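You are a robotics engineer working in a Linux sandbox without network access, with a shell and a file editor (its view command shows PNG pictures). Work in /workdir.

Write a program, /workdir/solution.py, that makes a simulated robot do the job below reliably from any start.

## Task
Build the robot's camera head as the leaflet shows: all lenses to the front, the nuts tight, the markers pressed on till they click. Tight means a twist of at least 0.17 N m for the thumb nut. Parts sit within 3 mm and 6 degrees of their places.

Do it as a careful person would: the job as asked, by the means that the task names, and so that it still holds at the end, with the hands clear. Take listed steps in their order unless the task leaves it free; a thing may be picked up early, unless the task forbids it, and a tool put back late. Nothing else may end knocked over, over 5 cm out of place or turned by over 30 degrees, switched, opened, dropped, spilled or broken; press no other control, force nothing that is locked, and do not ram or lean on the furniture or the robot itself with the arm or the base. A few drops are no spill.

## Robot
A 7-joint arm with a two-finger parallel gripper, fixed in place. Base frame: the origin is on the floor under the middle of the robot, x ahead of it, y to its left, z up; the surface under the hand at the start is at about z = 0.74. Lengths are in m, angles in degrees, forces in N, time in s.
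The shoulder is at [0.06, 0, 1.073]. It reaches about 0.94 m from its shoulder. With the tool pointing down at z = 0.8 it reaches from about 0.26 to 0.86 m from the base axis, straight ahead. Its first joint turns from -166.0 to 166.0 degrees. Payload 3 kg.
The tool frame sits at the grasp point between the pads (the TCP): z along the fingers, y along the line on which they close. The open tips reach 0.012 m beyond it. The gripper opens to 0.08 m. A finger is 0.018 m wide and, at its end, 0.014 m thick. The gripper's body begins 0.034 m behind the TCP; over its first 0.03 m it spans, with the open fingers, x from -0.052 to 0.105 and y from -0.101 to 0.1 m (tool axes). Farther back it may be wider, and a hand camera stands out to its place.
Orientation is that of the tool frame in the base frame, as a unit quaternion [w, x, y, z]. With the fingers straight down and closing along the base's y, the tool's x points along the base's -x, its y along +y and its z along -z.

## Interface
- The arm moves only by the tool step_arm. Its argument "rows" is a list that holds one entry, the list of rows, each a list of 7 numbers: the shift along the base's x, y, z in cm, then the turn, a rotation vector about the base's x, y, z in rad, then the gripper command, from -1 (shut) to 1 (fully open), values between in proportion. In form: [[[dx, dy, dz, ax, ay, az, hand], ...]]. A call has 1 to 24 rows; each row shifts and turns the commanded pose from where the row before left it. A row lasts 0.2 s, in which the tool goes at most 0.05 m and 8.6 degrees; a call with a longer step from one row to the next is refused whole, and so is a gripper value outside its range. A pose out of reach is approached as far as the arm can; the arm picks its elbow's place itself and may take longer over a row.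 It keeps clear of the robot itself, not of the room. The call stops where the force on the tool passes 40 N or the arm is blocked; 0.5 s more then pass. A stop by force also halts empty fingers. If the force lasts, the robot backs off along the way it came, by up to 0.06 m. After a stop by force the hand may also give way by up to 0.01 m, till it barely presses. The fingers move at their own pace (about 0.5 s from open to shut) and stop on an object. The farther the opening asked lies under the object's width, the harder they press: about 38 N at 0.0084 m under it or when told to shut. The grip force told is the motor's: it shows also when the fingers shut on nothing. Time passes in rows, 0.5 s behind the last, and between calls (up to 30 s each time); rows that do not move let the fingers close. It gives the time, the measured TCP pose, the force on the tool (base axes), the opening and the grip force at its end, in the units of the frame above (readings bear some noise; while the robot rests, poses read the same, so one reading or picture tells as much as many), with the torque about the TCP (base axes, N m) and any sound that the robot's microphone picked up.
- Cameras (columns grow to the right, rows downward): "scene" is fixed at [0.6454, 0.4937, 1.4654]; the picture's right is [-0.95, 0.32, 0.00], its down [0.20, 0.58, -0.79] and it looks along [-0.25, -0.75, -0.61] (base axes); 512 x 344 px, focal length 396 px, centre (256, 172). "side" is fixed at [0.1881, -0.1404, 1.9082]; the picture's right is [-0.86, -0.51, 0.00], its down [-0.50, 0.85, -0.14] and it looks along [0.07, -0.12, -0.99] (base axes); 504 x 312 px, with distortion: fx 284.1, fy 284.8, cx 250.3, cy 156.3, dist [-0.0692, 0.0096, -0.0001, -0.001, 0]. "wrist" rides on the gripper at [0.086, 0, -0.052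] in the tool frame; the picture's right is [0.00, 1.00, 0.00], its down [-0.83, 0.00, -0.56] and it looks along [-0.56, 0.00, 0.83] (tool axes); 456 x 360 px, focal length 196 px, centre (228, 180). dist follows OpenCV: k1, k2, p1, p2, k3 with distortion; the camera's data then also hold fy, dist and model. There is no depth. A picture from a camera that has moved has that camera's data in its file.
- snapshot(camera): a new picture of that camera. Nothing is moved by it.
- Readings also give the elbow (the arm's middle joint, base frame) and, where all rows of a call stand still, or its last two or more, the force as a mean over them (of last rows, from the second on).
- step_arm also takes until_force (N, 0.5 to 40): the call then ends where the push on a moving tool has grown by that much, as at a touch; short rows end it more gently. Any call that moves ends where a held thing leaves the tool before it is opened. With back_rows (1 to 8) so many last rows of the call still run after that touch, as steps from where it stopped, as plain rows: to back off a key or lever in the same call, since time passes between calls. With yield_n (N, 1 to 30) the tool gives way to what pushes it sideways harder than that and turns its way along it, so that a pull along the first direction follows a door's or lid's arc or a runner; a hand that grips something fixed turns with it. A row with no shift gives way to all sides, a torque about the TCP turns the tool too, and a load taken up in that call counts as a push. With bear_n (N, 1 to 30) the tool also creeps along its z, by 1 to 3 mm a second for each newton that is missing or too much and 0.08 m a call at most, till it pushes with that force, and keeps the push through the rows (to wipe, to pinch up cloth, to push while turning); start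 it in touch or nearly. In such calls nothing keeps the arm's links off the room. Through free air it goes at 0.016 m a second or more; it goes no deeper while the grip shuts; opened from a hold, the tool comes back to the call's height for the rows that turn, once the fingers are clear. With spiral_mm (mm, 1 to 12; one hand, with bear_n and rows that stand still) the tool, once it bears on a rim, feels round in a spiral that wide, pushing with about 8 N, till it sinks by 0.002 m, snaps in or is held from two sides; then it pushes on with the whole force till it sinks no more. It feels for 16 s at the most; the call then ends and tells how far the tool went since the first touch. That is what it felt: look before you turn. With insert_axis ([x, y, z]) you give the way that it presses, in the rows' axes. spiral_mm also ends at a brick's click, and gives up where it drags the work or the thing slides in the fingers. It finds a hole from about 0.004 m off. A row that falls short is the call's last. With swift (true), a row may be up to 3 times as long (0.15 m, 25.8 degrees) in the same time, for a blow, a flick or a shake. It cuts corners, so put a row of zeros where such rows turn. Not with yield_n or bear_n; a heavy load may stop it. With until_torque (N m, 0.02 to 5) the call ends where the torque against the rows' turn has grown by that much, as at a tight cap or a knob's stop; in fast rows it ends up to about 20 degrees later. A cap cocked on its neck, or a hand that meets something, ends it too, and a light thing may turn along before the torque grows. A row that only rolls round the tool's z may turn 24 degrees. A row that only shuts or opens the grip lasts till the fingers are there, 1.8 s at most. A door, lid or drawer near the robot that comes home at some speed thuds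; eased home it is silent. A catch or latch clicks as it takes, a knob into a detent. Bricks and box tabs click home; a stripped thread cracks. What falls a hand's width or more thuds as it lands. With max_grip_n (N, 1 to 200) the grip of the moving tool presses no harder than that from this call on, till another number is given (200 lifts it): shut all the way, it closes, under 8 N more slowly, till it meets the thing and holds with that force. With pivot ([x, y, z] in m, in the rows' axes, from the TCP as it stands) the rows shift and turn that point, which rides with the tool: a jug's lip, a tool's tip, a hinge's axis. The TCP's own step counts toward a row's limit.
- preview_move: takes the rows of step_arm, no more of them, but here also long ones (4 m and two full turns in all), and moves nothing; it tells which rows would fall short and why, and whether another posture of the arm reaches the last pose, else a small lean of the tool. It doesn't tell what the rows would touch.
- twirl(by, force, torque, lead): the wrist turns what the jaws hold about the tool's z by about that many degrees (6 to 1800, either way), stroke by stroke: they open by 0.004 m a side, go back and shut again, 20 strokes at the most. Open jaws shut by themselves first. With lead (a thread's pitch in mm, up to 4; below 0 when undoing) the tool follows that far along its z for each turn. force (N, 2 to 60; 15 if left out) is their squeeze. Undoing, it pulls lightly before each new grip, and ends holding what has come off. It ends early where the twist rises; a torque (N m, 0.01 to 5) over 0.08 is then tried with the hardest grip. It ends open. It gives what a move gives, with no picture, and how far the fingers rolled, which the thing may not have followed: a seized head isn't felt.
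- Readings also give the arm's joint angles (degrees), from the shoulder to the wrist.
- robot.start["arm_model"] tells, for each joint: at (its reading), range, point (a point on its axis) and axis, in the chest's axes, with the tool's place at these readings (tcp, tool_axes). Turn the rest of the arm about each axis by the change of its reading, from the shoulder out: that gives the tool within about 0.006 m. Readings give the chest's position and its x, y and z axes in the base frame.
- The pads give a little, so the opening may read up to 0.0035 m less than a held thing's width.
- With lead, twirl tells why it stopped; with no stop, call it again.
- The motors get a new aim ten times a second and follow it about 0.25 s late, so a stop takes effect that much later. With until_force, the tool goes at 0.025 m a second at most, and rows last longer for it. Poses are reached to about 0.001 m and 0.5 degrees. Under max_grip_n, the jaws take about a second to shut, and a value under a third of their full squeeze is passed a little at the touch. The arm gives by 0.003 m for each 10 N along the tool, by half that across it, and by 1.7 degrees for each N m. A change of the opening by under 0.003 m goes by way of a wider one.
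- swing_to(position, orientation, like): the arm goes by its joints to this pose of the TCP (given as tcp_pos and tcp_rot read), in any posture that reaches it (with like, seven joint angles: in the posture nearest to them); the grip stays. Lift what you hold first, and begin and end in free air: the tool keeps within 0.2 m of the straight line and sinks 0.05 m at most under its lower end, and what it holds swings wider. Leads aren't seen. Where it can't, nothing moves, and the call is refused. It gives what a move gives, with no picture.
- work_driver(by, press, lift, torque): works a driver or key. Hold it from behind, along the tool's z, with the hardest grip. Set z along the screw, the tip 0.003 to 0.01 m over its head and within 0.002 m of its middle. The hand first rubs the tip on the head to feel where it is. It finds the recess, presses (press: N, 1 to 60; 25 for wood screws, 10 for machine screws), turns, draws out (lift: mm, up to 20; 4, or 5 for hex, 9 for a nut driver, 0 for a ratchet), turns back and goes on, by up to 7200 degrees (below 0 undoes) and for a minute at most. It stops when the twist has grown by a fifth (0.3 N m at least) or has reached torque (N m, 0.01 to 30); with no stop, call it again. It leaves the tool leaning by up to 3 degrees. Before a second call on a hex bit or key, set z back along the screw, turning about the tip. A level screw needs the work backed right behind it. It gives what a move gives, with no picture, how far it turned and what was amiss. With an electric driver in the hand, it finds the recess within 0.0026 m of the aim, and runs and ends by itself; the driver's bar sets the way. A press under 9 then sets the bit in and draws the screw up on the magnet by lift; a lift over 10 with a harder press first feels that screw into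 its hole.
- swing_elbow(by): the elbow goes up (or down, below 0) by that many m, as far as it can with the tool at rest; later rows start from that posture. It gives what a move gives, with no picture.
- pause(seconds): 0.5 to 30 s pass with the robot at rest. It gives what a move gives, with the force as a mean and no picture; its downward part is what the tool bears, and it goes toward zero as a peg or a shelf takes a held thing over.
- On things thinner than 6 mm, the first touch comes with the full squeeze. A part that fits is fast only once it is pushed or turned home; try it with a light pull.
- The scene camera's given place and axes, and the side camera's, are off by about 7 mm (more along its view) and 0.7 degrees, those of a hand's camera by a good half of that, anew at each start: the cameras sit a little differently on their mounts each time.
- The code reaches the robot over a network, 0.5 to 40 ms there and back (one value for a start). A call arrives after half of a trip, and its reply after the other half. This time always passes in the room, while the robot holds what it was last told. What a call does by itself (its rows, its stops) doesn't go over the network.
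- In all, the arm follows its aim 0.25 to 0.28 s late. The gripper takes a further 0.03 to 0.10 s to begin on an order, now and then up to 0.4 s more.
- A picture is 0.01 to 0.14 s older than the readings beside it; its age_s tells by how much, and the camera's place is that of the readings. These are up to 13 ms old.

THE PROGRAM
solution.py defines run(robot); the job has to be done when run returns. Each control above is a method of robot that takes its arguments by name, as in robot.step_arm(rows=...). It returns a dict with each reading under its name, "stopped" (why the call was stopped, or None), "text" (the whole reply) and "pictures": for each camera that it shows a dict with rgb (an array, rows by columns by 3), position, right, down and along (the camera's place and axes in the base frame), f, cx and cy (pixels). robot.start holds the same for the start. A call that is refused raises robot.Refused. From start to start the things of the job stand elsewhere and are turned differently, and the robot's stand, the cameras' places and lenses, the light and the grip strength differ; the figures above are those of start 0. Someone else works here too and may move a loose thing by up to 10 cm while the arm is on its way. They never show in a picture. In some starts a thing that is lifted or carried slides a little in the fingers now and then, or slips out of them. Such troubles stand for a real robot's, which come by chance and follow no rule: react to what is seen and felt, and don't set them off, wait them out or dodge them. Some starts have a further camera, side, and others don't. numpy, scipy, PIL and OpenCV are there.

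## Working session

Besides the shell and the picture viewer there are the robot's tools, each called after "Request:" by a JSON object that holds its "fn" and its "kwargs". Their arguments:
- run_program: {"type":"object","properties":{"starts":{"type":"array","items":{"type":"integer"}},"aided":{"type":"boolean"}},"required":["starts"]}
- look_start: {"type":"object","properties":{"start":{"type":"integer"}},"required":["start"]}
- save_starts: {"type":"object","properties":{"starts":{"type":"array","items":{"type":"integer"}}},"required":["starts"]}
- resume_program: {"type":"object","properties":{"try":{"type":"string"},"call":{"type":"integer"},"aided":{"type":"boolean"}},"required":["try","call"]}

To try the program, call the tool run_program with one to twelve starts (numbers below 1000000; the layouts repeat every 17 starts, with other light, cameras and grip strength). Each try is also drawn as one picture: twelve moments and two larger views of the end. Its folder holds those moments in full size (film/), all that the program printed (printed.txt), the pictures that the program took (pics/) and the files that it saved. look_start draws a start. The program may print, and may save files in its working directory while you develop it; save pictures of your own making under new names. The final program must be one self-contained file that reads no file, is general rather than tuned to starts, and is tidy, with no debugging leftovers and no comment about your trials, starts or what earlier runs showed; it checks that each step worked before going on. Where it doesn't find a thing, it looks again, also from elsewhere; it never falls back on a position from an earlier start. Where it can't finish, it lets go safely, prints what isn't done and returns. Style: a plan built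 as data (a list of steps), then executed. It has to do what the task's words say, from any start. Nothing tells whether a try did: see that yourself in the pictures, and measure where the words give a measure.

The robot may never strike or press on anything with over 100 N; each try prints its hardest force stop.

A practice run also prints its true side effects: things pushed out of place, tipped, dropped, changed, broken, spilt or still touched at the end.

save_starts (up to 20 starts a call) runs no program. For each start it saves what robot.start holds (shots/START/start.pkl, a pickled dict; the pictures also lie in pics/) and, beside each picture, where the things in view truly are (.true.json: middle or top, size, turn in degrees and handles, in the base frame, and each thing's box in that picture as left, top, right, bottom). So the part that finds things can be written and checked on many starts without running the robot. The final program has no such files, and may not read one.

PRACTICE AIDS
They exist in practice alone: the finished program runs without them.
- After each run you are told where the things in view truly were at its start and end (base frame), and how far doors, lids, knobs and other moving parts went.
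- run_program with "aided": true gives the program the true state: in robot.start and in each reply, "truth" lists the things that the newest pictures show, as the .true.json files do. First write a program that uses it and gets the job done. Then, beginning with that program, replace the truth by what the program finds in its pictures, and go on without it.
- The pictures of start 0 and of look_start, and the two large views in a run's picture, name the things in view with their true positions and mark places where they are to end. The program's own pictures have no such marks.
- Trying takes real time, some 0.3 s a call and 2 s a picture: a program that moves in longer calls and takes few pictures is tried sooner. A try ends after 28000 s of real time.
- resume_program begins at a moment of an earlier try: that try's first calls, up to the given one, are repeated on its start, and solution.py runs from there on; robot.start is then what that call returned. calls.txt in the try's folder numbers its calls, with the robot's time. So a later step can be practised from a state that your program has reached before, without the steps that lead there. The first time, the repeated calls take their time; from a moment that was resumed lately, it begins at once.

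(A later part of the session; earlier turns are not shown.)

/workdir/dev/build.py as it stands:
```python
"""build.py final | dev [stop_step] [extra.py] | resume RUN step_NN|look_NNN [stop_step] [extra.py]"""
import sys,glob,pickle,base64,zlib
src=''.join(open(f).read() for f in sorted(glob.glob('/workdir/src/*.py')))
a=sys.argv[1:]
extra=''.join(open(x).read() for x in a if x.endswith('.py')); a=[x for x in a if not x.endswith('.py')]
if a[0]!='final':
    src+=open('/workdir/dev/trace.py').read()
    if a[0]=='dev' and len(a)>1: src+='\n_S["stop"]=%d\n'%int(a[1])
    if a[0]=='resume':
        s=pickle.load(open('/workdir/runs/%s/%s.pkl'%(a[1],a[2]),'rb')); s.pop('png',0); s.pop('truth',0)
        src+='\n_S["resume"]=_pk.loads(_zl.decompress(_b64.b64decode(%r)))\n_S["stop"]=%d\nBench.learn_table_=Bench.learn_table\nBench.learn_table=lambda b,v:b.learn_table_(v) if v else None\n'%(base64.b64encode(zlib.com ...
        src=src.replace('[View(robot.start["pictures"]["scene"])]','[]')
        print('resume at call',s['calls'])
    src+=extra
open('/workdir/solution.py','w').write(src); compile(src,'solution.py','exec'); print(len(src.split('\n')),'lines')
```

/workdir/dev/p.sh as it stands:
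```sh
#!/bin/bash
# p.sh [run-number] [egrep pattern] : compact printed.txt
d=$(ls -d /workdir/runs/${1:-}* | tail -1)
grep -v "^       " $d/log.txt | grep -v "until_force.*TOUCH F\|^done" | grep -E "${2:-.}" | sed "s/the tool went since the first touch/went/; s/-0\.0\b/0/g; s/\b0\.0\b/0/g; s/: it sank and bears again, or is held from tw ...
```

```bash
cd /workdir; python dev/build.py dev; cat src/c_vision.py src/d_search.py
```

```text
2096 lines

# ---------------------------------------------------------------- pictures

LIGHT_WEIGHT = 0.5


def tones(rgb):
    """Colours as log lightness and two log ratios, in which a colour cast is a mere shift."""
    log = np.log(np.asarray(rgb, np.float32) + np.float32(12))
    r, g, b = log[..., 0], log[..., 1], log[..., 2]
    return np.stack([LIGHT_WEIGHT * (r + g + b) / 3, r - g, b - g], axis=-1)


TONES = tones(list(COLOURS.values()))


# Paints that are told apart only by their shading form one family: (paints, dimmest, brightest, glare).
FAMILIES = {
    "table": (["table"], 0.55, 1.35, 35), "light": (["metal", "white", "ball"], 0.53, 1.2, 40),
    "dark": (["dark", "foot"], 0.2, 1.2, 0), "teal": (["teal"], 0.4, 1.2, 45), "blue": (["blue"], 0.3, 1.2, 60),
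    "orange": (["orange"], 0.55, 1.2, 50), "red": (["red", "bore"], 0.45, 1.8, 25),
    "gold": (["yellow", "brass"], 0.35, 1.8, 50), "green": (["green"], 0.5, 1.2, 12),
}
FAMILY = np.array([max((k for k, family in enumerate(FAMILIES.values()) if name in family[0]), default=-1)
                   for name in COLOURS])
GRADES = 48


def family_chart():
    """For each colour of a coarse cube, how likely it is to belong to each family."""
    values = 255 * ((np.arange(GRADES) + 0.5) / GRADES) ** 2
    cube = tones(np.stack(np.meshgrid(values, values, values, indexing="ij"), -1).reshape(-1, 3))
    distances = []
    for paints, dimmest, brightest, glare in FAMILIES.values():
        samples = [np.minimum(shade * np.array(COLOURS[paint]) + shine, 255) for paint in paints
                   for shade in np.geomspace(dimmest, brightest, 16) for shine in np.linspace(0, glare, 4)]
        distances.append(cKDTree(tones(samples)).query(cube)[0])
    likelihood = (1 + (np.array(distances).T / 0.09) ** 2) ** -3.0
    return (255 * likelihood / likelihood.sum(1, keepdims=True)).astype(np.uint8).reshape(GRADES, GRADES, GRADES, -1)


FAMILY_CHART = family_chart()


class View:
    """One picture and the camera that took it."""

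    def __init__(self, picture, blockers=()):
        self.raw = np.asarray(picture["rgb"], np.float32)
        axes = np.array([picture["right"], picture["down"], picture["along"]]).T
        self.told = frame(picture["position"], Rotation.from_matrix(axes).as_matrix())
        self.focal = np.array([picture["f"], picture.get("fy", picture["f"])], float)
        self.centre = np.array([picture["cx"], picture["cy"]]) - 0.5
        self.size = np.array(self.raw.shape[1::-1])
        if picture.get("dist") is not None:
            matrix = np.array([[self.focal[0], 0, self.centre[0]], [0, self.focal[1], self.centre[1]], [0, 0, 1]])
            self.raw = cv2.undistort(self.raw, matrix, np.array(picture["dist"], float))
        self.pose, self.rgb, self.blockers = self.told, self.raw, list(blockers)

    def balanced(self, gain, correction):
        """Takes out the camera's colour cast and the error of its mount."""
        self.pose = self.told @ correction
        self.rgb = np.minimum(self.raw * gain.astype(np.float32), np.float32(255 * gain.min()))
        return self

    def families(self):
        grade = (GRADES * np.sqrt(np.minimum(cv2.GaussianBlur(self.rgb, (3, 3), 0.5), 254) / 255)).astype(int)
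        return FAMILY_CHART[grade[..., 0], grade[..., 1], grade[..., 2]]

    def unblocked(self):
        """The pixels that the hand, or what it holds, does not cover."""
        mask = np.ones(self.raw.shape[:2], np.uint8)
        for model, pose in self.blockers:
            for solid in model.solids:
                cv2.fillConvexPoly(mask, cv2.convexHull(self.project(apply(pose, solid.points)).astype(np.int32)), 0)
        return cv2.erode(mask, np.ones((9, 9), np.uint8))

    @property
    def eye(self):
        return self.pose[:3, 3]

    def project(self, points):
        local = (points - self.eye) @ self.pose[:3, :3]
        return local[..., :2] / np.maximum(local[..., 2:], 1e-3) * self.focal + self.centre

    def rays(self, pixels):
        flat = (np.asarray(pixels, float) - self.centre) / self.focal
        return unit(np.concatenate([flat, np.ones_like(flat[..., :1])], -1) @ self.pose[:3, :3].T)

    def on_level(self, pixels, z):
        rays = self.rays(pixels)
        return self.eye + rays * ((z - self.eye[2]) / np.minimum(rays[..., 2:], -1e-3))

    def shows(self, pixels, margin=2):
        return ((pixels >= margin) & (pixels <= self.size - 1 - margin)).all(-1)

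    def sample(self, image, pixels):
        grid = np.ascontiguousarray(pixels, np.float32)
        return cv2.remap(image, grid, None, cv2.INTER_LINEAR, borderMode=cv2.BORDER_REPLICATE)

    def cast(self, things, pixels):
        """For each pixel the distance to the nearest of the (model, pose) things, its paint and index."""
        rays = self.rays(pixels)
        reach, paint = np.full(len(rays), np.inf), np.full(len(rays), PAINT["table"])
        owner = np.full(len(rays), -1)
        for index, (model, pose) in enumerate(things):
            run, solid = model.cast((self.eye - pose[:3, 3]) @ pose[:3, :3], rays @ pose[:3, :3])
            nearer = run < reach
            reach[nearer], paint[nearer], owner[nearer] = run[nearer], model.paints[solid[nearer]], index
        return reach, paint, owner


# ---------------------------------------------------------------- fitting models to edges

Outline = namedtuple("Outline", "points normals weights inside outside")


def visible_outline(view, model, pose, others=(), most=400):
    """The model's edge points at which the picture should change from one paint to another."""
    points, along, outward, lengths, solids = model.outline((view.eye - pose[:3, 3]) @ pose[:3, :3])
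    world = apply(pose, points)
    pixels = view.project(world)
    tangent = view.project(apply(pose, points + 1e-4 * along)) - pixels
    normals = unit(tangent[:, ::-1] * [1, -1])
    normals *= np.sign((normals * (view.project(apply(pose, points + 1e-4 * outward)) - pixels)).sum(1))[:, None]
    weights = np.linalg.norm(tangent, axis=1) * lengths / 1e-4
    keep = np.flatnonzero(view.shows(pixels, 3))
    keep = keep[::max(1, len(keep) // most)]
    things = [(model, pose), *others, *view.blockers]
    sides = pixels[keep] + np.array([-0.25, 0.35, 1.6])[:, None, None] * normals[keep]
    reach, paint, owner = (a.reshape(3, -1) for a in view.cast(things, sides.reshape(-1, 2)))
    distance = np.linalg.norm(world[keep] - view.eye, axis=1)
    inside = model.paints[solids[keep]]
    good = (owner[0] == 0) & (paint[0] == inside) & (paint[1] != inside) & (paint[2] != inside)
    good &= (reach[1] > distance - 1.0 * MM) & ((owner[2] <= 0) | (reach[2] > distance - 3 * MM))
    keep = keep[good]
    return Outline(points[keep], normals[keep], weights[keep], inside[good], paint[1][good])


def find_edges(view, outline, pose, span):
    """Searches across the outline for the expected change of colour: its pixels and its clearness."""
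    pixels = view.project(apply(pose, outline.points))
    steps = np.arange(-round(2 * span) - 5, round(2 * span) + 6) / 2
    line = pixels[:, None] + steps[:, None] * outline.normals[:, None]
    beside = outline.normals[:, None, ::-1] * [0.7, -0.7]
    rgb = sum(view.sample(view.rgb, line + k * beside) for k in (-1, 0, 1)) / 3
    tone = tones(rgb)
    expected = TONES[outline.outside] - TONES[outline.inside]
    size = np.maximum(np.linalg.norm(expected, axis=1), 0.2)[:, None]
    change = tone[:, 8:-2] - tone[:, 2:-8]
    match = (change * unit(expected)[:, None]).sum(2)
    match = np.maximum(match, 0) ** 2 / (np.linalg.norm(change, axis=2) + 1e-6) / size
    best = (np.minimum(match, 1 + 0.2 * match) * np.exp(-0.5 * (steps[5:-5] / (span + 0.5)) ** 2)).argmax(1)
    rows = np.arange(len(best))[:, None]
    window = rgb[rows, best[:, None] + np.arange(11)]
    direction = unit(window[:, 8] - window[:, 2])
    slope = np.maximum(((window[:, 2:] - window[:, :-2]) * direction[:, None]).sum(2), 0) ** 2 + 1e-6
    slope *= np.array([0.1, 0.5, 0.9, 1, 1, 1, 0.9, 0.5, 0.1])
    offset = steps[5 + best] + (slope * (np.arange(9) - 4) / 2).sum(1) / slope.sum(1)
    return pixels + offset[:, None] * outline.normals, np.clip(match[rows[:, 0], best] / 0.4, 0, 1)


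def slack(x=0.0, y=0.0, z=0.0, roll=0.0, pitch=0.0, yaw=0.0):
    """How far a pose may be off: mm along and degrees about three axes. Zero holds it."""
    return np.r_[np.array([x, y, z]) * MM, np.radians([roll, pitch, yaw])]


FLAT = slack(x=20, y=20, yaw=20)
Fit = namedtuple("Fit", "pose support length by_paint correction spread")


def fit(model, pose, views, free=FLAT, spans=(6, 3, 1.5, 1), others=(), axes=np.eye(3), mount=None, most=400):
    """Moves the model till its outline lies on the edges in the views.

    With mount (a slack) the camera's place on the hand is found along with it."""
    pivot = frame(apply(pose, model.middle), axes)
    in_pivot = inverse(pivot) @ pose
    scale = np.r_[free, np.zeros(6) if mount is None else mount]
    loose = np.flatnonzero(scale)
    cameras = [view.pose for view in views]

    def place(values):
        full = np.zeros(12)
        full[loose] = values * scale[loose]
        if mount is not None:
            for view, camera in zip(views, cameras):
                view.pose = camera @ twist(full[6:])
        return pivot @ twist(full[:6]) @ in_pivot

    def misses(values):
        now = place(values)
        return np.concatenate([((view.project(apply(now, outline.points)) - found) * outline.normals).sum(1)
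                               for view, outline, (found, _) in zip(views, outlines, edges)])

    values, normal = np.zeros(len(loose)), np.eye(len(loose))
    for span in spans:
        pose = place(values)
        outlines = [visible_outline(view, model, pose, others, most) for view in views]
        seen = [i for i, outline in enumerate(outlines) if len(outline.points)]
        if sum(len(outline.points) for outline in outlines) < 8:
            return Fit(pose, 0.0, 0.0, {}, None, np.full(6, np.inf))
        edges = [find_edges(views[i], outline, pose, span) if i in seen else (np.zeros((0, 2)), np.zeros(0))
                 for i, outline in enumerate(outlines)]
        lengths = np.concatenate([outline.weights for outline in outlines])
        clear = np.concatenate([clearness for _, clearness in edges])
        miss = misses(values)
        if len(loose):
            slope = np.array([(misses(values + 1e-3 * e) - miss) / 1e-3 for e in np.eye(len(loose))]).T
            change = np.zeros(len(loose))
            for width in (1.0, 0.6, 0.4, 0.3):
                weight = lengths * clear / (1 + ((miss + slope @ change) / (width * max(span, 1.3))) ** 2) ** 2
                normal = slope.T @ (weight[:, None] * slope) + np.eye(len(loose))
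                change = -np.linalg.solve(normal, slope.T @ (weight * miss) + values)
            values = values + change
    agree = lengths * clear * np.exp(-0.5 * (misses(values) / 0.9) ** 2)
    paints = np.concatenate([outline.inside for outline in outlines])
    by_paint = {name: (agree[paints == k].sum(), lengths[paints == k].sum()) for name, k in PAINT.items()}
    spread = np.zeros(12)
    spread[loose] = np.sqrt(np.diag(np.linalg.inv(normal))) * scale[loose]
    pose = place(values)
    return Fit(pose, agree.sum() / lengths.sum(), lengths.sum(), by_paint, inverse(views[0].told) @ views[0].pose, spread)



# ---------------------------------------------------------------- searching the table

LEVELS = tuple((8 * np.arange(7) - 1) * MM)


class Evidence:
    """The colour families that the views agree on, in a grid of cells at some heights over a floor."""

    def __init__(self, views, middle, half, floor, cell, heights):
        self.floor, self.cell, self.heights = floor, cell, tuple(heights)
        steps = np.arange(-half, half, cell)
        grid = np.stack(np.meshgrid(middle[0] + steps, middle[1] + steps), -1)
        self.width, self.places, self.open = len(steps), grid.reshape(-1, 2), True
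        self.shares = np.zeros((len(heights), len(FAMILIES), len(self.places)), np.float32)
        for level, height in enumerate(heights):
            points = np.dstack([grid, np.full(grid.shape[:2], floor + height)])
            total, weights = 0, 1e-3
            for view in views:
                pixels, sight = view.project(points), view.eye - points
                steepness = sight[..., 2] ** 2 / (sight ** 2).sum(-1)
                weight = (view.shows(pixels) * view.sample(view.unblocked, pixels) * steepness ** 2).astype(np.float32)
                total, weights = total + weight[..., None] * view.sample(view.families, pixels), weights + weight
            self.shares[level] = (total / weights[..., None] / 255).reshape(-1, len(FAMILIES)).T


@functools.cache
def template(model, cell, heights):
    """Points in and round a model that look the same from all sides: (family, weight, levels, places) groups."""
    random = np.random.default_rng(0)
    low, high = model.corners.min(0), model.corners.max(0)
    levels = random.choice([k for k, z in enumerate(heights) if z <= high[2] + cell / 2], 2500)
    points = np.c_[random.uniform(low[:2] - 2.5 * cell, high[:2] + 2.5 * cell, (len(levels), 2)), np.array(heights)[levels]]
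    votes = np.zeros((len(points), len(FAMILIES) + 1))
    for lean, yaw in [(0, 0)] * 2 + [(25, yaw) for yaw in range(0, 360, 45)]:
        eye = model.middle + 0.6 * (turn("z", yaw) @ turn("y", lean))[:3, 2]
        reach, solid = model.cast(eye, unit(points + random.normal(0, cell / 4, points.shape) - eye))
        votes[np.arange(len(points)), np.where(np.isfinite(reach), FAMILY[model.paints[solid]], 0)] += 0.1
    groups = []
    for family in range(len(FAMILIES)):
        chosen = np.flatnonzero(votes[:, family] > 0.75)
        if len(chosen) >= 5:
            groups.append((family, np.sqrt(len(chosen)), levels[chosen[:60]], points[chosen[:60], :2]))
    return groups


def leaflet_template():
    """The leaflet is told by its lower edge: table before and beside it, paper behind it."""
    def group(family, xs, ys):
        places = np.array(list(itertools.product(xs, ys))) * MM
        return list(FAMILIES).index(family), np.sqrt(len(places)), np.zeros(len(places), int), places

    along = range(-200, 201, 20)
    return [group("table", along, (-10,)), group("light", along, (10, 22)),
            group("table", (-226,), range(-12, 13, 3)), group("table", (226,), range(-12, 13, 3))]


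def search(model, evidence, turns, count):
    """The upright poses at which the model best matches the evidence, as (score, pose), the best first."""
    ring, *body = leaflet_template() if model is LEAFLET.model else template(model, evidence.cell, evidence.heights)
    family, _, levels, places = max(body, key=lambda group: group[1])
    anchor = np.linalg.norm(places - places.mean(0), axis=1).argmin()
    cells = np.flatnonzero((evidence.shares[levels[anchor], family] > 0.2) & evidence.open)
    if model.radius > 20 * evidence.cell:
        cells = cells[(cells + cells // evidence.width) % 2 == 0]
    scores = np.zeros((len(turns), len(cells)))

    def agreement(group, yaw):
        shifts = np.round((group[3] - places[anchor]) @ turn("z", yaw)[:2, :2].T / evidence.cell).astype(int)
        offsets = (group[2] * len(FAMILIES) + group[0]) * len(evidence.places) + shifts @ [1, evidence.width]
        return evidence.shares.take(offsets[:, None] + cells, mode="clip").mean(0)

    for row, yaw in enumerate(turns):
        inside = sum(group[1] * np.log(0.1 + 0.9 * agreement(group, yaw)) for group in body) / sum(g[1] for g in body)
        around = agreement(ring, yaw)
        scores[row] = np.exp(inside) * (around if model.radius > 0.09 else around + 0.7 * agreement((1, *ring[1:]), yaw))
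    found = []
    while len(found) < count and scores.size and scores.max() > 0.1:
        row, column = np.unravel_index(scores.argmax(), scores.shape)
        spot = evidence.places[cells[column]]
        pose = frame([*spot, evidence.floor]) @ turn("z", turns[row]) @ frame([*-places[anchor], 0])
        found.append((scores[row, column], pose))
        scores[:, np.linalg.norm(evidence.places[cells] - spot, axis=1) < min(model.radius, 40 * MM)] = 0
    return found


def nearest_views(views, model, pose, count):
    """The views that show most of the model."""
    points = apply(pose, model.edges[::max(1, len(model.edges) // 40), :3])

    def worth(view):
        pixels = view.project(points)
        seen = view.shows(pixels) * view.sample(view.unblocked, pixels[None])[0]
        return seen.mean() ** 2 / np.linalg.norm(view.eye - points.mean(0)) ** 2

    ranked = sorted(((worth(view), k) for k, view in enumerate(views)), reverse=True)
    return [views[k] for value, k in ranked[:count] if value > 0.15 * ranked[0][0]]


# Shade and glare make one family pass for another.
MISTAKEN = np.eye(len(FAMILIES))
for seen, meant, share in (("dark", "light", 0.4), ("light", "dark", 0.4), ("table", "green", 0.6), ("dark", "red", 0.5)):
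    MISTAKEN[list(FAMILIES).index(seen), list(FAMILIES).index(meant)] = share


def likeness(model, pose, views, others=()):
    """How well the pixels that the model would cover show its colours."""
    agree, count = 0.0, 1e-9
    for view in views:
        corners = view.project(apply(pose, model.corners))
        low, high = np.maximum(corners.min(0), 0).astype(int), np.minimum(corners.max(0) + 1, view.size).astype(int)
        if (high <= low).any():
            continue
        stride = max(1, int(np.sqrt(np.prod(high - low) / 2500)))
        pixels = np.stack(np.meshgrid(*(np.arange(a, b, stride) for a, b in zip(low, high))), -1).reshape(-1, 2)
        pixels = pixels[view.unblocked[pixels[:, 1], pixels[:, 0]] > 0]
        _, paint, owner = view.cast([(model, pose), *others], pixels)
        own = (owner == 0) & (FAMILY[paint] >= 0)
        pixels, paint = pixels[own], paint[own]
        shares = view.families[pixels[:, 1], pixels[:, 0]] / 255
        shares = shares @ MISTAKEN
        own = shares[np.arange(len(paint)), FAMILY[paint]]
        agree, count = agree + stride ** 2 * own.sum(), count + stride ** 2 * len(own)
    return agree / count
```

Request:
{"fn": "run_program", "kwargs": {"starts": [1,4,6,9,13,14,15,16,12,5], "aided": true}}

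```text
start 1: the program ran to its end; ended at 1878 s after 518 calls; force stops 0; side effects: none; picture: runs/023_start1/film.png
truly, at the start (base frame, m): head base middle [0.534, 0.01, 0.793], turned 168.0 degrees; blue camera middle [0.565, 0.148, 0.756], turned -64.0 degrees; blue camera middle [0.53, 0.245, 0.756], turned -69.0 degrees; orange camera middle [0.625, 0.322, 0.757], turned 42.0 degrees; circuit board middle [0.333, 0.206, 0.751], turned 119.0 degrees; spacer middle [0.348, 0.313, 0.761], turned 132.0 degrees; spacer middle [0.499, 0.357, 0.761], turned 164.0 degrees; spacer middle [0.509, 0.143, 0.761], turned 87.0 degrees; spacer middle [0.674, 0.162, 0.761], turned -146.0 degrees; top plate middle [0.613, -0.293, 0.768], turned -107.0 degrees; depth sensor middle [0.569, -0.497, 0.753], turned -24.0 degrees; yellow lamp middle [0.384, -0.352, 0.755], turned -176.0 degrees; yellow lamp middle [0.365, -0.432, 0.755], turned -112.0 degrees; thumb nut middle [0.427, -0.127, 0.747], turned 124.0 degrees; thumb nut middle [0.417, -0.215, 0.747], turned -80.0 degrees; thumb nut middle [0.421, -0.292, 0.747], turned -75.0 degrees
truly, at the end (base frame, m): head base middle [0.532, 0.011, 0.793], turned 169.0 degrees; blue camera middle [0.477, 0.049, 0.802], turned 169.0 degrees; blue camera middle [0.598, 0.025, 0.802], turned 169.0 degrees; orange camera middle [0.536, 0.03, 0.803], turned 169.0 degrees; circuit board middle [0.527, -0.017, 0.797], turned 170.0 degrees; spacer middle [0.42, -0.001, 0.807], turned -21.0 degrees; spacer middle [0.632, -0.041, 0.807], turned 103.0 degrees; spacer middle [0.433, 0.062, 0.807], turned -168.0 degrees; spacer middle [0.644, 0.021, 0.807], turned -150.0 degrees; top plate middle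 [0.532, 0.01, 0.836], turned 169.0 degrees; depth sensor middle [0.535, 0.021, 0.847], turned 169.0 degrees; yellow lamp middle [0.616, -0.004, 0.849], turned 169.0 degrees; yellow lamp middle [0.45, 0.027, 0.849], turned 169.0 degrees; thumb nut middle [0.632, -0.041, 0.841], turned 103.0 degrees; thumb nut middle [0.644, 0.022, 0.841], turned -71.0 degrees; thumb nut middle [0.42, -0.001, 0.841], turned -47.0 degrees
END at 1878 s

start 4: the program ran to its end; ended at 665 s after 295 calls; force stops 0; side effects: none; picture: runs/023_start4/film.png
truly, at the start (base frame, m): head base middle [0.487, 0.016, 0.793], turned 177.0 degrees; blue camera middle [0.604, 0.165, 0.756], turned -66.0 degrees; blue camera middle [0.621, 0.334, 0.756], turned 117.0 degrees; orange camera middle [0.564, 0.44, 0.757], turned -78.0 degrees; circuit board middle [0.516, 0.315, 0.751], turned -86.0 degrees; spacer middle [0.334, 0.17, 0.761], turned 148.0 degrees; spacer middle [0.72, 0.363, 0.761], turned -147.0 degrees; spacer middle [0.451, 0.125, 0.761], turned -158.0 degrees; spacer middle [0.4, 0.535, 0.761], turned 53.0 degrees; top plate middle [0.584, -0.246, 0.768], turned -84.0 degrees; depth sensor middle [0.312, 0.005, 0.753], turned 78.0 degrees; yellow lamp middle [0.342, -0.126, 0.755], turned 114.0 degrees; yellow lamp middle [0.422, -0.294, 0.755], turned 168.0 degrees; thumb nut middle [0.407, -0.095, 0.747], turned -92.0 degrees; thumb nut middle [0.468, -0.152, 0.747], turned -58.0 degrees; thumb nut middle [0.339, -0.173, 0.747], turned -74.0 degrees
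truly, at the end (base frame, m): head base middle [0.487, 0.017, 0.793], turned 178.0 degrees; blue camera middle [0.425, 0.046, 0.802], turned 178.0 degrees; blue camera middle [0.549, 0.041, 0.802], turned 178.0 degrees; orange camera middle [0.488, 0.037, 0.803], turned 177.0 degrees; circuit board middle [0.485, -0.011, 0.797], turned -2.0 degrees; spacer middle [0.593, -0.018, 0.807], turned 111.0 degrees; spacer middle [0.596, 0.045, 0.807], turned -164.0 degrees; spacer middle [0.451, 0.125, 0.761], turned -158.0 degrees; spacer middle [0.327, 0.326, 0.752], turned -73.0 degrees; top plate middle [0.584, -0.246, 0.768], turned -84.0 degrees; depth sensor middle [0.312, 0.005, 0.753], turned 78.0 degrees; yellow lamp middle [0.342, -0.126, 0.755], turned 114.0 degrees; yellow lamp middle [0.422, -0.294, 0.755], turned 168.0 degrees; thumb nut middle [0.407, -0.095, 0.747], turned -92.0 degrees; thumb nut middle [0.468, -0.152, 0.747], turned -58.0 degrees; thumb nut middle [0.339, -0.173, 0.747], turned -74.0 degrees
setback at circuit board: the fingers have shut on nothing
setback at front right spacer: the fingers have shut on nothing
setback at front right spacer: the hand met something on its way
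setback at front right spacer: the hand met something on its way
setback at front right spacer: the hand met something on its way
setback at front right spacer: the hand met something on its way
setback at front right spacer: the hand met something on its way
NOT DONE: front right spacer, back right spacer, check the lower deck, top plate, front left thumb nut, tighten the front left thumb nut, back left thumb nut, tighten the back left thumb nut, front right thumb nut, tighten the front right thumb nut, back right thumb nut, tighten the back right thumb nut, left short marker, right short marker, left long marker, right long marker, depth sensor, left lamp, right lamp, check the upper deck, take the hand away
END at 666 s

start 6: the program ran to its end; ended at 2099 s after 667 calls; force stops 0; side effects: none; picture: runs/023_start6/film.png
truly, at the start (base frame, m): head base middle [0.601, 0.408, 0.793], turned -128.0 degrees; blue camera middle [0.546, 0.595, 0.756], turned 120.0 degrees; blue camera middle [0.519, 0.494, 0.756], turned -43.0 degrees; orange camera middle [0.478, 0.731, 0.757], turned -69.0 degrees; circuit board middle [0.214, 0.57, 0.751], turned -124.0 degrees; spacer middle [0.287, 0.531, 0.761], turned -89.0 degrees; spacer middle [0.367, 0.711, 0.761], turned -32.0 degrees; spacer middle [0.4, 0.663, 0.761], turned 100.0 degrees; spacer middle [0.373, 0.515, 0.761], turned -130.0 degrees; top plate middle [0.861, 0.205, 0.768], turned -49.0 degrees; depth sensor middle [0.459, 0.244, 0.753], turned -44.0 degrees; yellow lamp middle [0.72, -0.047, 0.755], turned -165.0 degrees; yellow lamp middle [0.761, 0.372, 0.755], turned 163.0 degrees; thumb nut middle [0.645, 0.22, 0.747], turned 61.0 degrees; thumb nut middle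 [0.563, 0.153, 0.747], turned 66.0 degrees; thumb nut middle [0.727, 0.104, 0.747], turned -32.0 degrees
truly, at the end (base frame, m): head base middle [0.6, 0.408, 0.793], turned -129.0 degrees; blue camera middle [0.54, 0.376, 0.802], turned -129.0 degrees; blue camera middle [0.618, 0.472, 0.802], turned -129.0 degrees; orange camera middle [0.584, 0.42, 0.803], turned -129.0 degrees; circuit board middle [0.621, 0.39, 0.797], turned -129.0 degrees; spacer middle [0.557, 0.303, 0.807], turned -118.0 degrees; spacer middle [0.506, 0.344, 0.807], turned -57.0 degrees; spacer middle [0.693, 0.471, 0.807], turned 60.0 degrees; top plate middle [0.6, 0.408, 0.836], turned -129.0 degrees; depth sensor middle [0.592, 0.414, 0.847], turned -129.0 degrees; yellow lamp middle [0.652, 0.473, 0.849], turned -129.0 degrees; yellow lamp middle [0.546, 0.344, 0.849], turned -129.0 degrees; thumb nut middle [0.556, 0.304, 0.841], turned 31.0 degrees; thumb nut middle [0.643, 0.512, 0.841], turned 60.0 degrees; thumb nut middle [0.507, 0.344, 0.841], turned -34.0 degrees; thumb nut middle [0.693, 0.471, 0.841], turned -33.0 degrees
setback at depth sensor: the fingers have shut on nothing
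setback at depth sensor: the fingers have shut on nothing
setback at depth sensor: the fingers have shut on nothing
END at 2099 s

start 9: the program ran to its end; ended at 1845 s after 456 calls; force stops 0; side effects: none; picture: runs/023_start9/film.png
truly, at the start (base frame, m): head base middle [0.091, 0.548, 0.793], turned -179.0 degrees; blue camera middle [-0.064, 0.531, 0.756], turned 179.0 degrees; blue camera middle [-0.083, 0.643, 0.756], turned -4.0 degrees; orange camera middle [-0.209, 0.53, 0.757], turned -16.0 degrees; circuit board middle [0.184, 0.36, 0.751], turned -75.0 degrees; spacer middle [-0.339, 0.582, 0.761], turned -143.0 degrees; spacer middle [-0.264, 0.427, 0.761], turned 23.0 degrees; spacer middle [-0.293, 0.292, 0.761], turned -167.0 degrees; spacer middle [0.078, 0.313, 0.761], turned 160.0 degrees; top plate middle [0.457, 0.539, 0.768], turned -6.0 degrees; depth sensor middle [0.32, 0.303, 0.753], turned 164.0 degrees; yellow lamp middle [0.325, 0.751, 0.755], turned 150.0 degrees; yellow lamp middle [0.452, 0.293, 0.755], turned 168.0 degrees; thumb nut middle [0.255, 0.445, 0.747], turned 71.0 degrees; thumb nut middle [0.374, 0.441, 0.747], turned -31.0 degrees; thumb nut middle [0.447, 0.447, 0.747], turned -145.0 degrees
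truly, at the end (base frame, m): head base middle [0.089, 0.546, 0.793], turned -178.0 degrees; blue camera middle [0.027, 0.57, 0.802], turned -178.0 degrees; blue camera middle [0.15, 0.575, 0.802], turned -178.0 degrees; orange camera middle [0.088, 0.566, 0.803], turned -178.0 degrees; circuit board middle [0.09, 0.519, 0.797], turned -178.0 degrees; spacer middle [0.199, 0.518, 0.807], turned 175.0 degrees; spacer middle [-0.019, 0.574, 0.807], turned -5.0 degrees; spacer middle [-0.017, 0.51, 0.807], turned 150.0 degrees; spacer middle [0.196, 0.583, 0.807], turned 161.0 degrees; top plate middle [0.089, 0.547, 0.836], turned -178.0 degrees; depth sensor middle [0.32, 0.303, 0.753], turned 164.0 degrees; yellow lamp middle [0.325, 0.751, 0.755], turned 150.0 degrees; yellow lamp middle [0.452, 0.293, 0.755], turned 168.0 degrees; thumb nut middle [-0.017, 0.51, 0.841], turned 91.0 degrees; thumb nut middle [-0.02, 0.574, 0.841], turned -27.0 degrees; thumb nut middle [0.198, 0.518, 0.841], turned -141.0 degrees
setback at orange camera: the orange camera is not where it was
setback at right long marker: the arm could not swing there
setback at right long marker: the arm could not swing there
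setback at right long marker: the arm could not swing there
setback at right long marker: the arm could not swing there
setback at right long marker: the arm could not swing there
setback at right long marker: the arm could not swing there
NOT DONE: right long marker, depth sensor, left lamp, right lamp, check the upper deck, take the hand away
END at 1845 s

start 13: the program ran to its end; ended at 2651 s after 771 calls; force stops 0; side effects: none; picture: runs/023_start13/film.png
truly, at the start (base frame, m): head base middle [0.372, 0.429, 0.793], turned -147.0 degrees; blue camera middle [0.347, 0.673, 0.756], turned 120.0 degrees; blue camera middle [0.307, 0.569, 0.756], turned -60.0 degrees; orange camera middle [0.199, 0.754, 0.757], turned -64.0 degrees; circuit board middle [0.391, 0.787, 0.751], turned -169.0 degrees; spacer middle [0.207, 0.628, 0.761], turned -168.0 degrees; spacer middle [0.056, 0.488, 0.761], turned 33.0 degrees; spacer middle [0.156, 0.348, 0.761], turned -131.0 degrees; spacer middle [0.164, 0.389, 0.761], turned 45.0 degrees; top plate middle [0.669, 0.299, 0.768], turned -49.0 degrees; depth sensor middle [0.599, 0.201, 0.753], turned -23.0 degrees; yellow lamp middle [0.594, 0.083, 0.755], turned -179.0 degrees; yellow lamp middle [0.742, 0.095, 0.755], turned -18.0 degrees; thumb nut middle [0.497, 0.328, 0.747], turned -125.0 degrees; thumb nut middle [0.38, 0.222, 0.747], turned -51.0 degrees; thumb nut middle [0.504, 0.184, 0.747], turned -46.0 degrees
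truly, at the end (base frame, m): head base middle [0.37, 0.427, 0.793], turned -148.0 degrees; blue camera middle [0.304, 0.417, 0.802], turned -148.0 degrees; blue camera middle [0.408, 0.483, 0.802], turned -148.0 degrees; orange camera middle [0.359, 0.444, 0.803], turned -148.0 degrees; circuit board middle [0.385, 0.404, 0.797], turned -148.0 degrees; spacer middle [0.478, 0.457, 0.807], turned 162.0 degrees; spacer middle [0.296, 0.342, 0.807], turned 51.0 degrees; spacer middle [0.445, 0.511, 0.807], turned -158.0 degrees; spacer middle [0.261, 0.397, 0.807], turned 4.0 degrees; top plate middle [0.37, 0.428, 0.836], turned -148.0 degrees; depth sensor middle [0.364, 0.437, 0.847], turned -148.0 degrees; yellow lamp middle [0.298, 0.385, 0.849], turned -148.0 degrees; yellow lamp middle [0.44, 0.474, 0.849], turned -148.0 degrees; thumb nut middle [0.479, 0.458, 0.841], turned -138.0 degrees; thumb nut middle [0.444, 0.512, 0.841], turned -44.0 degrees; thumb nut middle [0.296, 0.343, 0.841], turned -37.0 degrees
setback at right blue camera: the fingers have shut on nothing
solution.py:2048: UserWarning: Gimbal lock detected. Setting third angle to zero since it is not possible to uniquely determine all angles.
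  _quiet(Bench,'find',lambda b,r,t,thing,views,m,half:_log('  FIND',thing.kind.name,[v.number for v in views],half,'%.1fs'%t,[_sg(x) for x in r[:3]]))
setback at right blue camera: the fingers have shut on nothing
setback at back right thumb nut: the fingers have shut on nothing
setback at right long marker: the fingers have shut on nothing
setback at left lamp: the lamp has slid too far in the fingers
setback at right lamp: the lamp has slid too far in the fingers
setback at check the upper deck: the depth sensor does not sit in its place
setback at depth sensor: there is no way to grip the depth sensor
setback at depth sensor: there is no way to grip the depth sensor
setback at depth sensor: there is no way to grip the depth sensor
setback at depth sensor: there is no way to grip the depth sensor
setback at depth sensor: there is no way to grip the depth sensor
setback at depth sensor: there is no way to grip the depth sensor
NOT DONE: depth sensor, check the upper deck, take the hand away
END at 2651 s

start 14: the program ran to its end; ended at 2311 s after 660 calls; force stops 0; side effects: none; picture: runs/023_start14/film.png
truly, at the start (base frame, m): head base middle [0.523, 0.446, 0.793], turned -36.0 degrees; blue camera middle [0.446, 0.613, 0.756], turned -42.0 degrees; blue camera middle [0.352, 0.601, 0.756], turned -122.0 degrees; orange camera middle [0.286, 0.689, 0.757], turned -117.0 degrees; circuit board middle [0.125, 0.618, 0.751], turned 20.0 degrees; spacer middle [0.203, 0.42, 0.761], turned 150.0 degrees; spacer middle [0.342, 0.788, 0.761], turned -98.0 degrees; spacer middle [0.366, 0.702, 0.761], turned 167.0 degrees; spacer middle [0.172, 0.714, 0.761], turned -166.0 degrees; top plate middle [0.708, 0.231, 0.768], turned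 -58.0 degrees; depth sensor middle [0.411, 0.341, 0.753], turned -17.0 degrees; yellow lamp middle [0.728, 0.023, 0.755], turned -5.0 degrees; yellow lamp middle [0.488, 0.241, 0.755], turned -101.0 degrees; thumb nut middle [0.426, 0.23, 0.747], turned -22.0 degrees; thumb nut middle [0.548, 0.184, 0.747], turned 118.0 degrees; thumb nut middle [0.643, 0.12, 0.747], turned -6.0 degrees
truly, at the end (base frame, m): head base middle [0.523, 0.444, 0.793], turned -36.0 degrees; blue camera middle [0.557, 0.387, 0.802], turned -36.0 degrees; blue camera middle [0.457, 0.458, 0.802], turned -35.0 degrees; orange camera middle [0.512, 0.428, 0.803], turned -35.0 degrees; circuit board middle [0.539, 0.467, 0.797], turned -36.0 degrees; spacer middle [0.416, 0.481, 0.807], turned 121.0 degrees; spacer middle [0.63, 0.407, 0.807], turned -86.0 degrees; spacer middle [0.592, 0.354, 0.807], turned 151.0 degrees; spacer middle [0.454, 0.533, 0.807], turned 165.0 degrees; top plate middle [0.523, 0.443, 0.836], turned -36.0 degrees; depth sensor middle [0.517, 0.434, 0.847], turned -36.0 degrees; yellow lamp middle [0.591, 0.393, 0.849], turned -37.0 degrees; yellow lamp middle [0.455, 0.491, 0.849], turned -36.0 degrees; thumb nut middle [0.417, 0.481, 0.841], turned -24.0 degrees; thumb nut middle [0.454, 0.533, 0.841], turned 141.0 degrees; thumb nut middle [0.592, 0.355, 0.841], turned 3.0 degrees
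setback at back left thumb nut: the thumb nut is not where it was
setback at back right thumb nut: the fingers have shut on nothing
setback at right short marker: the hand met something on its way
setback at right short marker: the short marker is not where it was
END at 2311 s

start 15: the program ran to its end; ended at 4051 s after 1094 calls; force stops 0; side effects: none; picture: runs/023_start15/film.png
truly, at the start (base frame, m): head base middle [0.519, -0.082, 0.793], turned -104.0 degrees; blue camera middle [0.482, 0.142, 0.756], turned -85.0 degrees; blue camera middle [0.571, 0.12, 0.756], turned -81.0 degrees; orange camera middle [0.555, 0.219, 0.757], turned -61.0 degrees; circuit board middle [0.474, 0.29, 0.751], turned 103.0 degrees; spacer middle [0.355, 0.317, 0.761], turned -23.0 degrees; spacer middle [0.284, 0.185, 0.761], turned 72.0 degrees; spacer middle [0.374, -0.031, 0.761], turned -7.0 degrees; spacer middle [0.282, -0.144, 0.761], turned 102.0 degrees; top plate middle [0.508, -0.377, 0.768], turned -108.0 degrees; depth sensor middle [0.304, -0.477, 0.753], turned -114.0 degrees; yellow lamp middle [0.666, -0.378, 0.755], turned 69.0 degrees; yellow lamp middle [0.401, -0.245, 0.755], turned 176.0 degrees; thumb nut middle [0.301, -0.078, 0.747], turned 64.0 degrees; thumb nut middle [0.349, -0.234, 0.747], turned -105.0 degrees; thumb nut middle [0.334, -0.368, 0.747], turned -77.0 degrees
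truly, at the end (base frame, m): head base middle [0.516, -0.082, 0.793], turned -105.0 degrees; blue camera middle [0.507, -0.015, 0.802], turned -105.0 degrees; blue camera middle [0.474, -0.134, 0.802], turned -105.0 degrees; orange camera middle [0.497, -0.077, 0.803], turned -105.0 degrees; circuit board middle [0.543, -0.089, 0.797], turned 75.0 degrees; spacer middle [0.576, 0.013, 0.807], turned -24.0 degrees; spacer middle [0.519, -0.194, 0.807], turned 40.0 degrees; spacer middle [0.514, 0.031, 0.807], turned -25.0 degrees; spacer middle [0.456, -0.178, 0.807], turned -98.0 degrees; top plate middle [0.516, -0.083, 0.836], turned -105.0 degrees; depth sensor middle [0.505, -0.079, 0.847], turned -105.0 degrees; yellow lamp middle [0.538, -0.001, 0.849], turned -105.0 degrees; yellow lamp middle [0.493, -0.163, 0.849], turned -105.0 degrees; thumb nut middle [0.518, -0.194, 0.841], turned 49.0 degrees; thumb nut middle [0.576, 0.014, 0.841], turned -93.0 degrees; thumb nut middle [0.457, -0.177, 0.841], turned -78.0 degrees
setback at back left spacer: the fingers have shut on nothing
setback at front right spacer: the arm could not swing there
setback at front right spacer: the spacer is not where it was
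setback at front right spacer: the spacer is nowhere to be seen
setback at check the lower deck: the orange camera does not sit in its place
setback at orange camera: the orange camera can't be made out
setback at orange camera: the fingers have shut on nothing
solution.py:2048: UserWarning: Gimbal lock detected. Setting third angle to zero since it is not possible to uniquely determine all angles.
  _quiet(Bench,'find',lambda b,r,t,thing,views,m,half:_log('  FIND',thing.kind.name,[v.number for v in views],half,'%.1fs'%t,[_sg(x) for x in r[:3]]))
setback at tighten the back right thumb nut: the thumb nut does not get tight
setback at depth sensor: the fingers have shut on nothing
setback at depth sensor: there is no clear way
setback at depth sensor: there is no clear way
setback at depth sensor: there is no clear way
setback at depth sensor: the fingers have shut on nothing
END at 4051 s

start 16: the program ran to its end; ended at 553 s after 332 calls; force stops 0; side effects: none; picture: runs/023_start16/film.png
truly, at the start (base frame, m): head base middle [0.583, 0.032, 0.793], turned -92.0 degrees; blue camera middle [0.504, 0.255, 0.756], turned -109.0 degrees; blue camera middle [0.671, 0.31, 0.756], turned -99.0 degrees; orange camera middle [0.636, 0.384, 0.757], turned -73.0 degrees; circuit board middle [0.531, 0.458, 0.751], turned 62.0 degrees; spacer middle [0.448, 0.352, 0.761], turned 157.0 degrees; spacer middle [0.356, 0.391, 0.761], turned 167.0 degrees; spacer middle [0.612, 0.266, 0.761], turned 80.0 degrees; spacer middle [0.448, 0.121, 0.761], turned 54.0 degrees; top plate middle [0.564, -0.3, 0.768], turned -113.0 degrees; depth sensor middle [0.389, -0.021, 0.753], turned 164.0 degrees; yellow lamp middle [0.335, -0.36, 0.755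], turned -170.0 degrees; yellow lamp middle [0.676, -0.132, 0.755], turned -27.0 degrees; thumb nut middle [0.453, -0.123, 0.747], turned -76.0 degrees; thumb nut middle [0.347, -0.086, 0.747], turned -126.0 degrees; thumb nut middle [0.379, -0.256, 0.747], turned -83.0 degrees
truly, at the end (base frame, m): head base middle [0.583, 0.032, 0.793], turned -92.0 degrees; blue camera middle [0.559, 0.094, 0.802], turned -92.0 degrees; blue camera middle [0.554, -0.029, 0.802], turned -92.0 degrees; orange camera middle [0.564, 0.033, 0.803], turned -92.0 degrees; circuit board middle [0.611, 0.032, 0.797], turned -92.0 degrees; spacer middle [0.554, 0.141, 0.807], turned 125.0 degrees; spacer middle [0.547, -0.075, 0.807], turned 109.0 degrees; spacer middle [0.618, 0.139, 0.807], turned 63.0 degrees; spacer middle [0.611, -0.076, 0.807], turned 53.0 degrees; top plate middle [0.684, 0.029, 0.758], turned -91.0 degrees; depth sensor middle [0.389, -0.021, 0.753], turned 164.0 degrees; yellow lamp middle [0.335, -0.36, 0.755], turned -170.0 degrees; yellow lamp middle [0.676, -0.132, 0.755], turned -27.0 degrees; thumb nut middle [0.453, -0.123, 0.747], turned -76.0 degrees; thumb nut middle [0.347, -0.086, 0.747], turned -126.0 degrees; thumb nut middle [0.379, -0.256, 0.747], turned -83.0 degrees
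setback at find the base: there is no clear way
setback at orange camera: the fingers have shut on nothing
solution.py:2048: UserWarning: Gimbal lock detected. Setting third angle to zero since it is not possible to uniquely determine all angles.
  _quiet(Bench,'find',lambda b,r,t,thing,views,m,half:_log('  FIND',thing.kind.name,[v.number for v in views],half,'%.1fs'%t,[_sg(x) for x in r[:3]]))
setback at top plate: the fingers have shut on nothing
setback at top plate: max() iterable argument is empty
BUG ValueError('max() iterable argument is empty')
setback at top plate: max() iterable argument is empty
BUG ValueError('max() iterable argument is empty')
setback at top plate: max() iterable argument is empty
BUG ValueError('max() iterable argument is empty')
setback at top plate: max() iterable argument is empty
BUG ValueError('max() iterable argument is empty')
setback at top plate: max() iterable argument is empty
BUG ValueError('max() iterable argument is empty')
NOT DONE: top plate, front left thumb nut, tighten the front left thumb nut, back left thumb nut, tighten the back left thumb nut, front right thumb nut, tighten the front right thumb nut, back right thumb nut, tighten the back right thumb nut, left short marker, right short marker, left long marker, right long marker, depth sensor, left lamp, right lamp, check the upper deck, take the hand away
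END at 553 s

start 12: the program ran to its end; ended at 3291 s after 730 calls; force stops 0; side effects: none; picture: runs/023_start12/film.png
truly, at the start (base frame, m): head base middle [0.403, 0.445, 0.793], turned -45.0 degrees; blue camera middle [0.24, 0.57, 0.756], turned -72.0 degrees; blue camera middle [0.291, 0.716, 0.756], turned -77.0 degrees; orange camera middle [0.107, 0.661, 0.757], turned -12.0 degrees; circuit board middle [0.29, 0.291, 0.751], turned 163.0 degrees; spacer middle [0.332, 0.354, 0.761], turned -98.0 degrees; spacer middle [0.092, 0.725, 0.761], turned -162.0 degrees; spacer middle [0.242, 0.684, 0.761], turned -16.0 degrees; spacer middle [0.139, 0.569, 0.761], turned 66.0 degrees; top plate middle [0.648, 0.262, 0.768], turned -44.0 degrees; depth sensor middle [0.376, 0.198, 0.753], turned -40.0 degrees; yellow lamp middle [0.525, 0.528, 0.755], turned -56.0 degrees; yellow lamp middle [0.691, 0.371, 0.755], turned -55.0 degrees; thumb nut middle [0.501, 0.227, 0.747], turned -134.0 degrees; thumb nut middle [0.451, 0.145, 0.747], turned -59.0 degrees; thumb nut middle [0.502, 0.294, 0.747], turned -45.0 degrees
truly, at the end (base frame, m): head base middle [0.398, 0.445, 0.793], turned -44.0 degrees; blue camera middle [0.335, 0.468, 0.802], turned -43.0 degrees; blue camera middle [0.424, 0.383, 0.802], turned -43.0 degrees; orange camera middle [0.385, 0.431, 0.803], turned -44.0 degrees; circuit board middle [0.417, 0.465, 0.797], turned 136.0 degrees; spacer middle [0.498, 0.393, 0.807], turned -66.0 degrees; spacer middle [0.342, 0.543, 0.807], turned 171.0 degrees; spacer middle [0.298, 0.496, 0.807], turned -31.0 degrees; spacer middle [0.454, 0.347, 0.807], turned 37.0 degrees; top plate middle [0.398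, 0.444, 0.836], turned -44.0 degrees; depth sensor middle [0.39, 0.437, 0.847], turned -44.0 degrees; yellow lamp middle [0.458, 0.385, 0.849], turned -44.0 degrees; yellow lamp middle [0.337, 0.501, 0.849], turned -44.0 degrees; thumb nut middle [0.298, 0.496, 0.841], turned -121.0 degrees; thumb nut middle [0.454, 0.347, 0.841], turned -92.0 degrees; thumb nut middle [0.498, 0.393, 0.841], turned -116.0 degrees
setback at tighten the back left thumb nut: the thumb nut does not get tight
setback at depth sensor: the fingers have shut on nothing
setback at check the upper deck: the depth sensor does not sit in its place
setback at depth sensor: there is no way to grip the depth sensor
setback at depth sensor: there is no way to grip the depth sensor
setback at depth sensor: there is no way to grip the depth sensor
setback at depth sensor: there is no way to grip the depth sensor
setback at depth sensor: there is no way to grip the depth sensor
NOT DONE: depth sensor, check the upper deck, take the hand away
END at 3291 s

start 5: the program ran to its end; ended at 1960 s after 590 calls; force stops 0; side effects: none; picture: runs/023_start5/film.png
truly, at the start (base frame, m): head base middle [0.541, 0.379, 0.793], turned -46.0 degrees; blue camera middle [0.375, 0.506, 0.756], turned -58.0 degrees; blue camera middle [0.482, 0.577, 0.756], turned -94.0 degrees; orange camera middle [0.281, 0.545, 0.757], turned -10.0 degrees; circuit board middle [0.275, 0.713, 0.751], turned 49.0 degrees; spacer middle [0.176, 0.426, 0.761], turned 74.0 degrees; spacer middle [0.318, 0.588, 0.761], turned 44.0 degrees; spacer middle [0.568, 0.509, 0.761], turned -85.0 degrees; spacer middle [0.476, 0.24, 0.761], turned -140.0 degrees; top plate middle [0.818, 0.179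, 0.768], turned -39.0 degrees; depth sensor middle [0.803, -0.023, 0.753], turned 141.0 degrees; yellow lamp middle [0.497, 0.153, 0.755], turned -64.0 degrees; yellow lamp middle [0.557, 0.185, 0.755], turned -12.0 degrees; thumb nut middle [0.527, 0.221, 0.747], turned -22.0 degrees; thumb nut middle [0.654, 0.174, 0.747], turned -12.0 degrees; thumb nut middle [0.642, 0.066, 0.747], turned -10.0 degrees
truly, at the end (base frame, m): head base middle [0.539, 0.377, 0.793], turned -46.0 degrees; blue camera middle [0.477, 0.403, 0.802], turned -46.0 degrees; blue camera middle [0.563, 0.314, 0.802], turned -46.0 degrees; orange camera middle [0.525, 0.363, 0.803], turned -46.0 degrees; circuit board middle [0.559, 0.396, 0.797], turned -46.0 degrees; spacer middle [0.488, 0.477, 0.807], turned 43.0 degrees; spacer middle [0.591, 0.277, 0.807], turned 7.0 degrees; spacer middle [0.637, 0.321, 0.807], turned -84.0 degrees; spacer middle [0.441, 0.432, 0.807], turned -125.0 degrees; top plate middle [0.539, 0.377, 0.836], turned -46.0 degrees; depth sensor middle [0.532, 0.369, 0.847], turned -46.0 degrees; yellow lamp middle [0.48, 0.436, 0.849], turned -46.0 degrees; yellow lamp middle [0.596, 0.316, 0.849], turned -47.0 degrees; thumb nut middle [0.637, 0.321, 0.841], turned -63.0 degrees; thumb nut middle [0.441, 0.433, 0.841], turned -5.0 degrees; thumb nut middle [0.59, 0.277, 0.841], turned -6.0 degrees
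setback at left lamp: the lamp has slid too far in the fingers
setback at right lamp: the lamp would not go in
END at 1960 s
```

```bash
cd /workdir; dev/p.sh 023_start4 . 230 | awk '/STEP 8/{f=1} f' | head -70
```

```text
 188 349.7 STEP 8 front right spacer
 188 349.7 route spacer cost 2 0.0s lean 0/0 w 15 to r0
 192 356.8 match spacer [51] q 0.77 e 58 d [0 0.8 0|0 0 0]
 196 360.3 match spacer [52] q 0.87 e 51 d [1.2 -0.7 0|0 0 0]
 196 360.3 match spacer [52] q 0.89 e 51 d [0 -0.3 0|-0.8 0 0]
 197 361.6 picked spacer w 14.3 local [-1.3 -0.1 34.9|179.8 0 90.0] bias [0 0.3 0|0.8 0 0]
 199 363.4 CALL swing_to {} | heard: thud stopped: the held thing left the tool F [1.5, 1.8, 0.9] T [-0.07, 0.08, 0] z 913.8 w 0
 199 365.7 MISHAP the fingers have shut on nothing
 199 365.7 PRINT setback at front right spacer: the fingers have shut on nothing
 201 370.6 TRUTH spacer [0.327, 0.326, 0.752] yaw -73.0 tilt 102 off 236
 206 376.9 FIND spacer [53, 54, 55] 0.16 0.8s ['q 0.68 e 31 r1 [307.9 327.4 747.6|90.0 0 106.7]', 'q 0.11 e -27 r0 [576.8 -13.1 786.3|0 0 0]', 'q 0.08 e -23 r0 [313.8 318.7 740.3|0 0 0]']
 210 385.4 ways spacer [56] 0.2s q 0.85 e 52 r1 [309.3 323.4 744.3|83.4 -0.8 93.3] d [-4.2 -3.4 0.2|-6.8 -13.4 0.8] | next [(9, 0), (-47, 1)]
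 214 391.8 ways spacer [56, 57] 0.3s q 0.79 e 98 r1 [306.4 325.0 746.9|79.2 -0.5 95.1] d [1.8 2.9 -2.4|-4.2 1.8 -0.1] | next [(-64, 0), (-96, 1)]
 214 391.8 STEP 8 front right spacer
 214 391.8 DETOUR spacer cost 72 73.0s lean 1/10 w 15 to r1
 218 429.0 match spacer [58] q 0.81 e 60 d [-0.8 0.1 -0.5|0 -0.1 0]
 220 431.7 MISHAP the hand met something on its way
 220 431.7 PRINT setback at front right spacer: the hand met something on its way
 221 433.4 STEP 8 front right spacer
 226 440.3 ways spacer [59] 0.2s q 0.87 e 54 r1 [351.4 324.9 750.0|-100.4 -0.7 94.2] d [-3.3 5.2 -2.0|0.4 1.0 0] | next [(-23, 0), (-45, 1)]
 231 447.0 ways spacer [59, 60] 0.5s q 0.75 e 91 r1 [348.2 327.9 754.8|-101.8 -0.6 94.5] d [3.2 -5.2 2.0|-1.3 -0.2 0] | next [(-60, 0), (-106, 1)]
 231 447.0 DETOUR spacer cost 71 63.5s lean 12/0 w 15 to r1
 236 486.0 match spacer [61] q 0.85 e 60 d [-0.7 -0.4 -2.0|0 -0.1 0]
 238 489.1 MISHAP the hand met something on its way
 238 489.1 PRINT setback at front right spacer: the hand met something on its way
 239 490.8 STEP 8 front right spacer
 245 501.4 ways spacer [62] 0.2s q 0.87 e 55 r1 [309.4 322.6 742.2|-78.9 0.6 -85.4] d [3.1 4.8 3.2|-0.7 -0.1 0] | next [(-24, 0), (-47, 1)]
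 250 508.0 ways spacer [62, 63] 0.2s q 0.73 e 86 r1 [306.5 325.2 747.1|79.6 0 94.9] d [-2.9 -5.3 -1.6|0.7 0.4 179.5] | next [(-60, 0), (-102, 1)]
 250 508.0 DETOUR spacer cost 74 70.8s lean 10/0 w 15 to r1
 254 545.2 match spacer [64] q 0.79 e 56 d [-1.0 0.1 -0.5|0 -0.2 0]
 256 548.1 MISHAP the hand met something on its way
 256 548.1 PRINT setback at front right spacer: the hand met something on its way
 257 549.9 STEP 8 front right spacer
 262 556.6 ways spacer [65] 0.1s q 0.88 e 56 r1 [350.5 324.2 749.4|-99.3 -0.2 93.7] d [-3.8 5.6 -0.9|1.1 1.4 0] | next [(-22, 0), (-44, 1)]
 267 562.8 ways spacer [65, 66] 0.3s q 0.69 e 76 r1 [347.4 328.0 755.7|-101.1 0 94.5] d [4.0 -6.8 1.9|-1.9 -0.8 0] | next [(-61, 0), (-86, 1)]
 267 562.8 DETOUR spacer cost 71 61.5s lean 1/10 w 15 to r1
 271 599.5 match spacer [67] q 0.76 e 54 d [-0.6 0 -0.2|0 -0.2 0]
 273 602.3 MISHAP the hand met something on its way
 273 602.3 PRINT setback at front right spacer: the hand met something on its way
 274 604.0 STEP 8 front right spacer
 280 612.8 ways spacer [68] 0.1s q 0.87 e 53 r1 [351.3 324.7 749.9|-99.4 -0.2 93.6] d [-3.0 6.4 -2.2|1.7 1.1 0] | next [(-25, 0), (-50, 1)]
 285 619.4 ways spacer [68, 69] 0.2s q 0.75 e 89 r1 [348.1 328.2 755.3|-101.3 0 94.6] d [3.7 -5.8 2.0|-1.9 -1.0 0] | next [(-63, 0), (-101, 1)]
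 285 619.4 DETOUR spacer cost 73 62.9s lean 1/10 w 15 to r1
 289 655.9 match spacer [70] q 0.80 e 59 d [-0.3 0 0|0 -0.3 0]
 291 658.7 MISHAP the hand met something on its way
 291 658.7 PRINT setback at front right spacer: the hand met something on its way
 295 665.5 PRINT NOT DONE: front right spacer, back right spacer, check the lower deck, top plate, front left thumb nut, tighten the front left thumb nut, back left thumb nut, tighten the back left thumb nut, front right thumb nut
```

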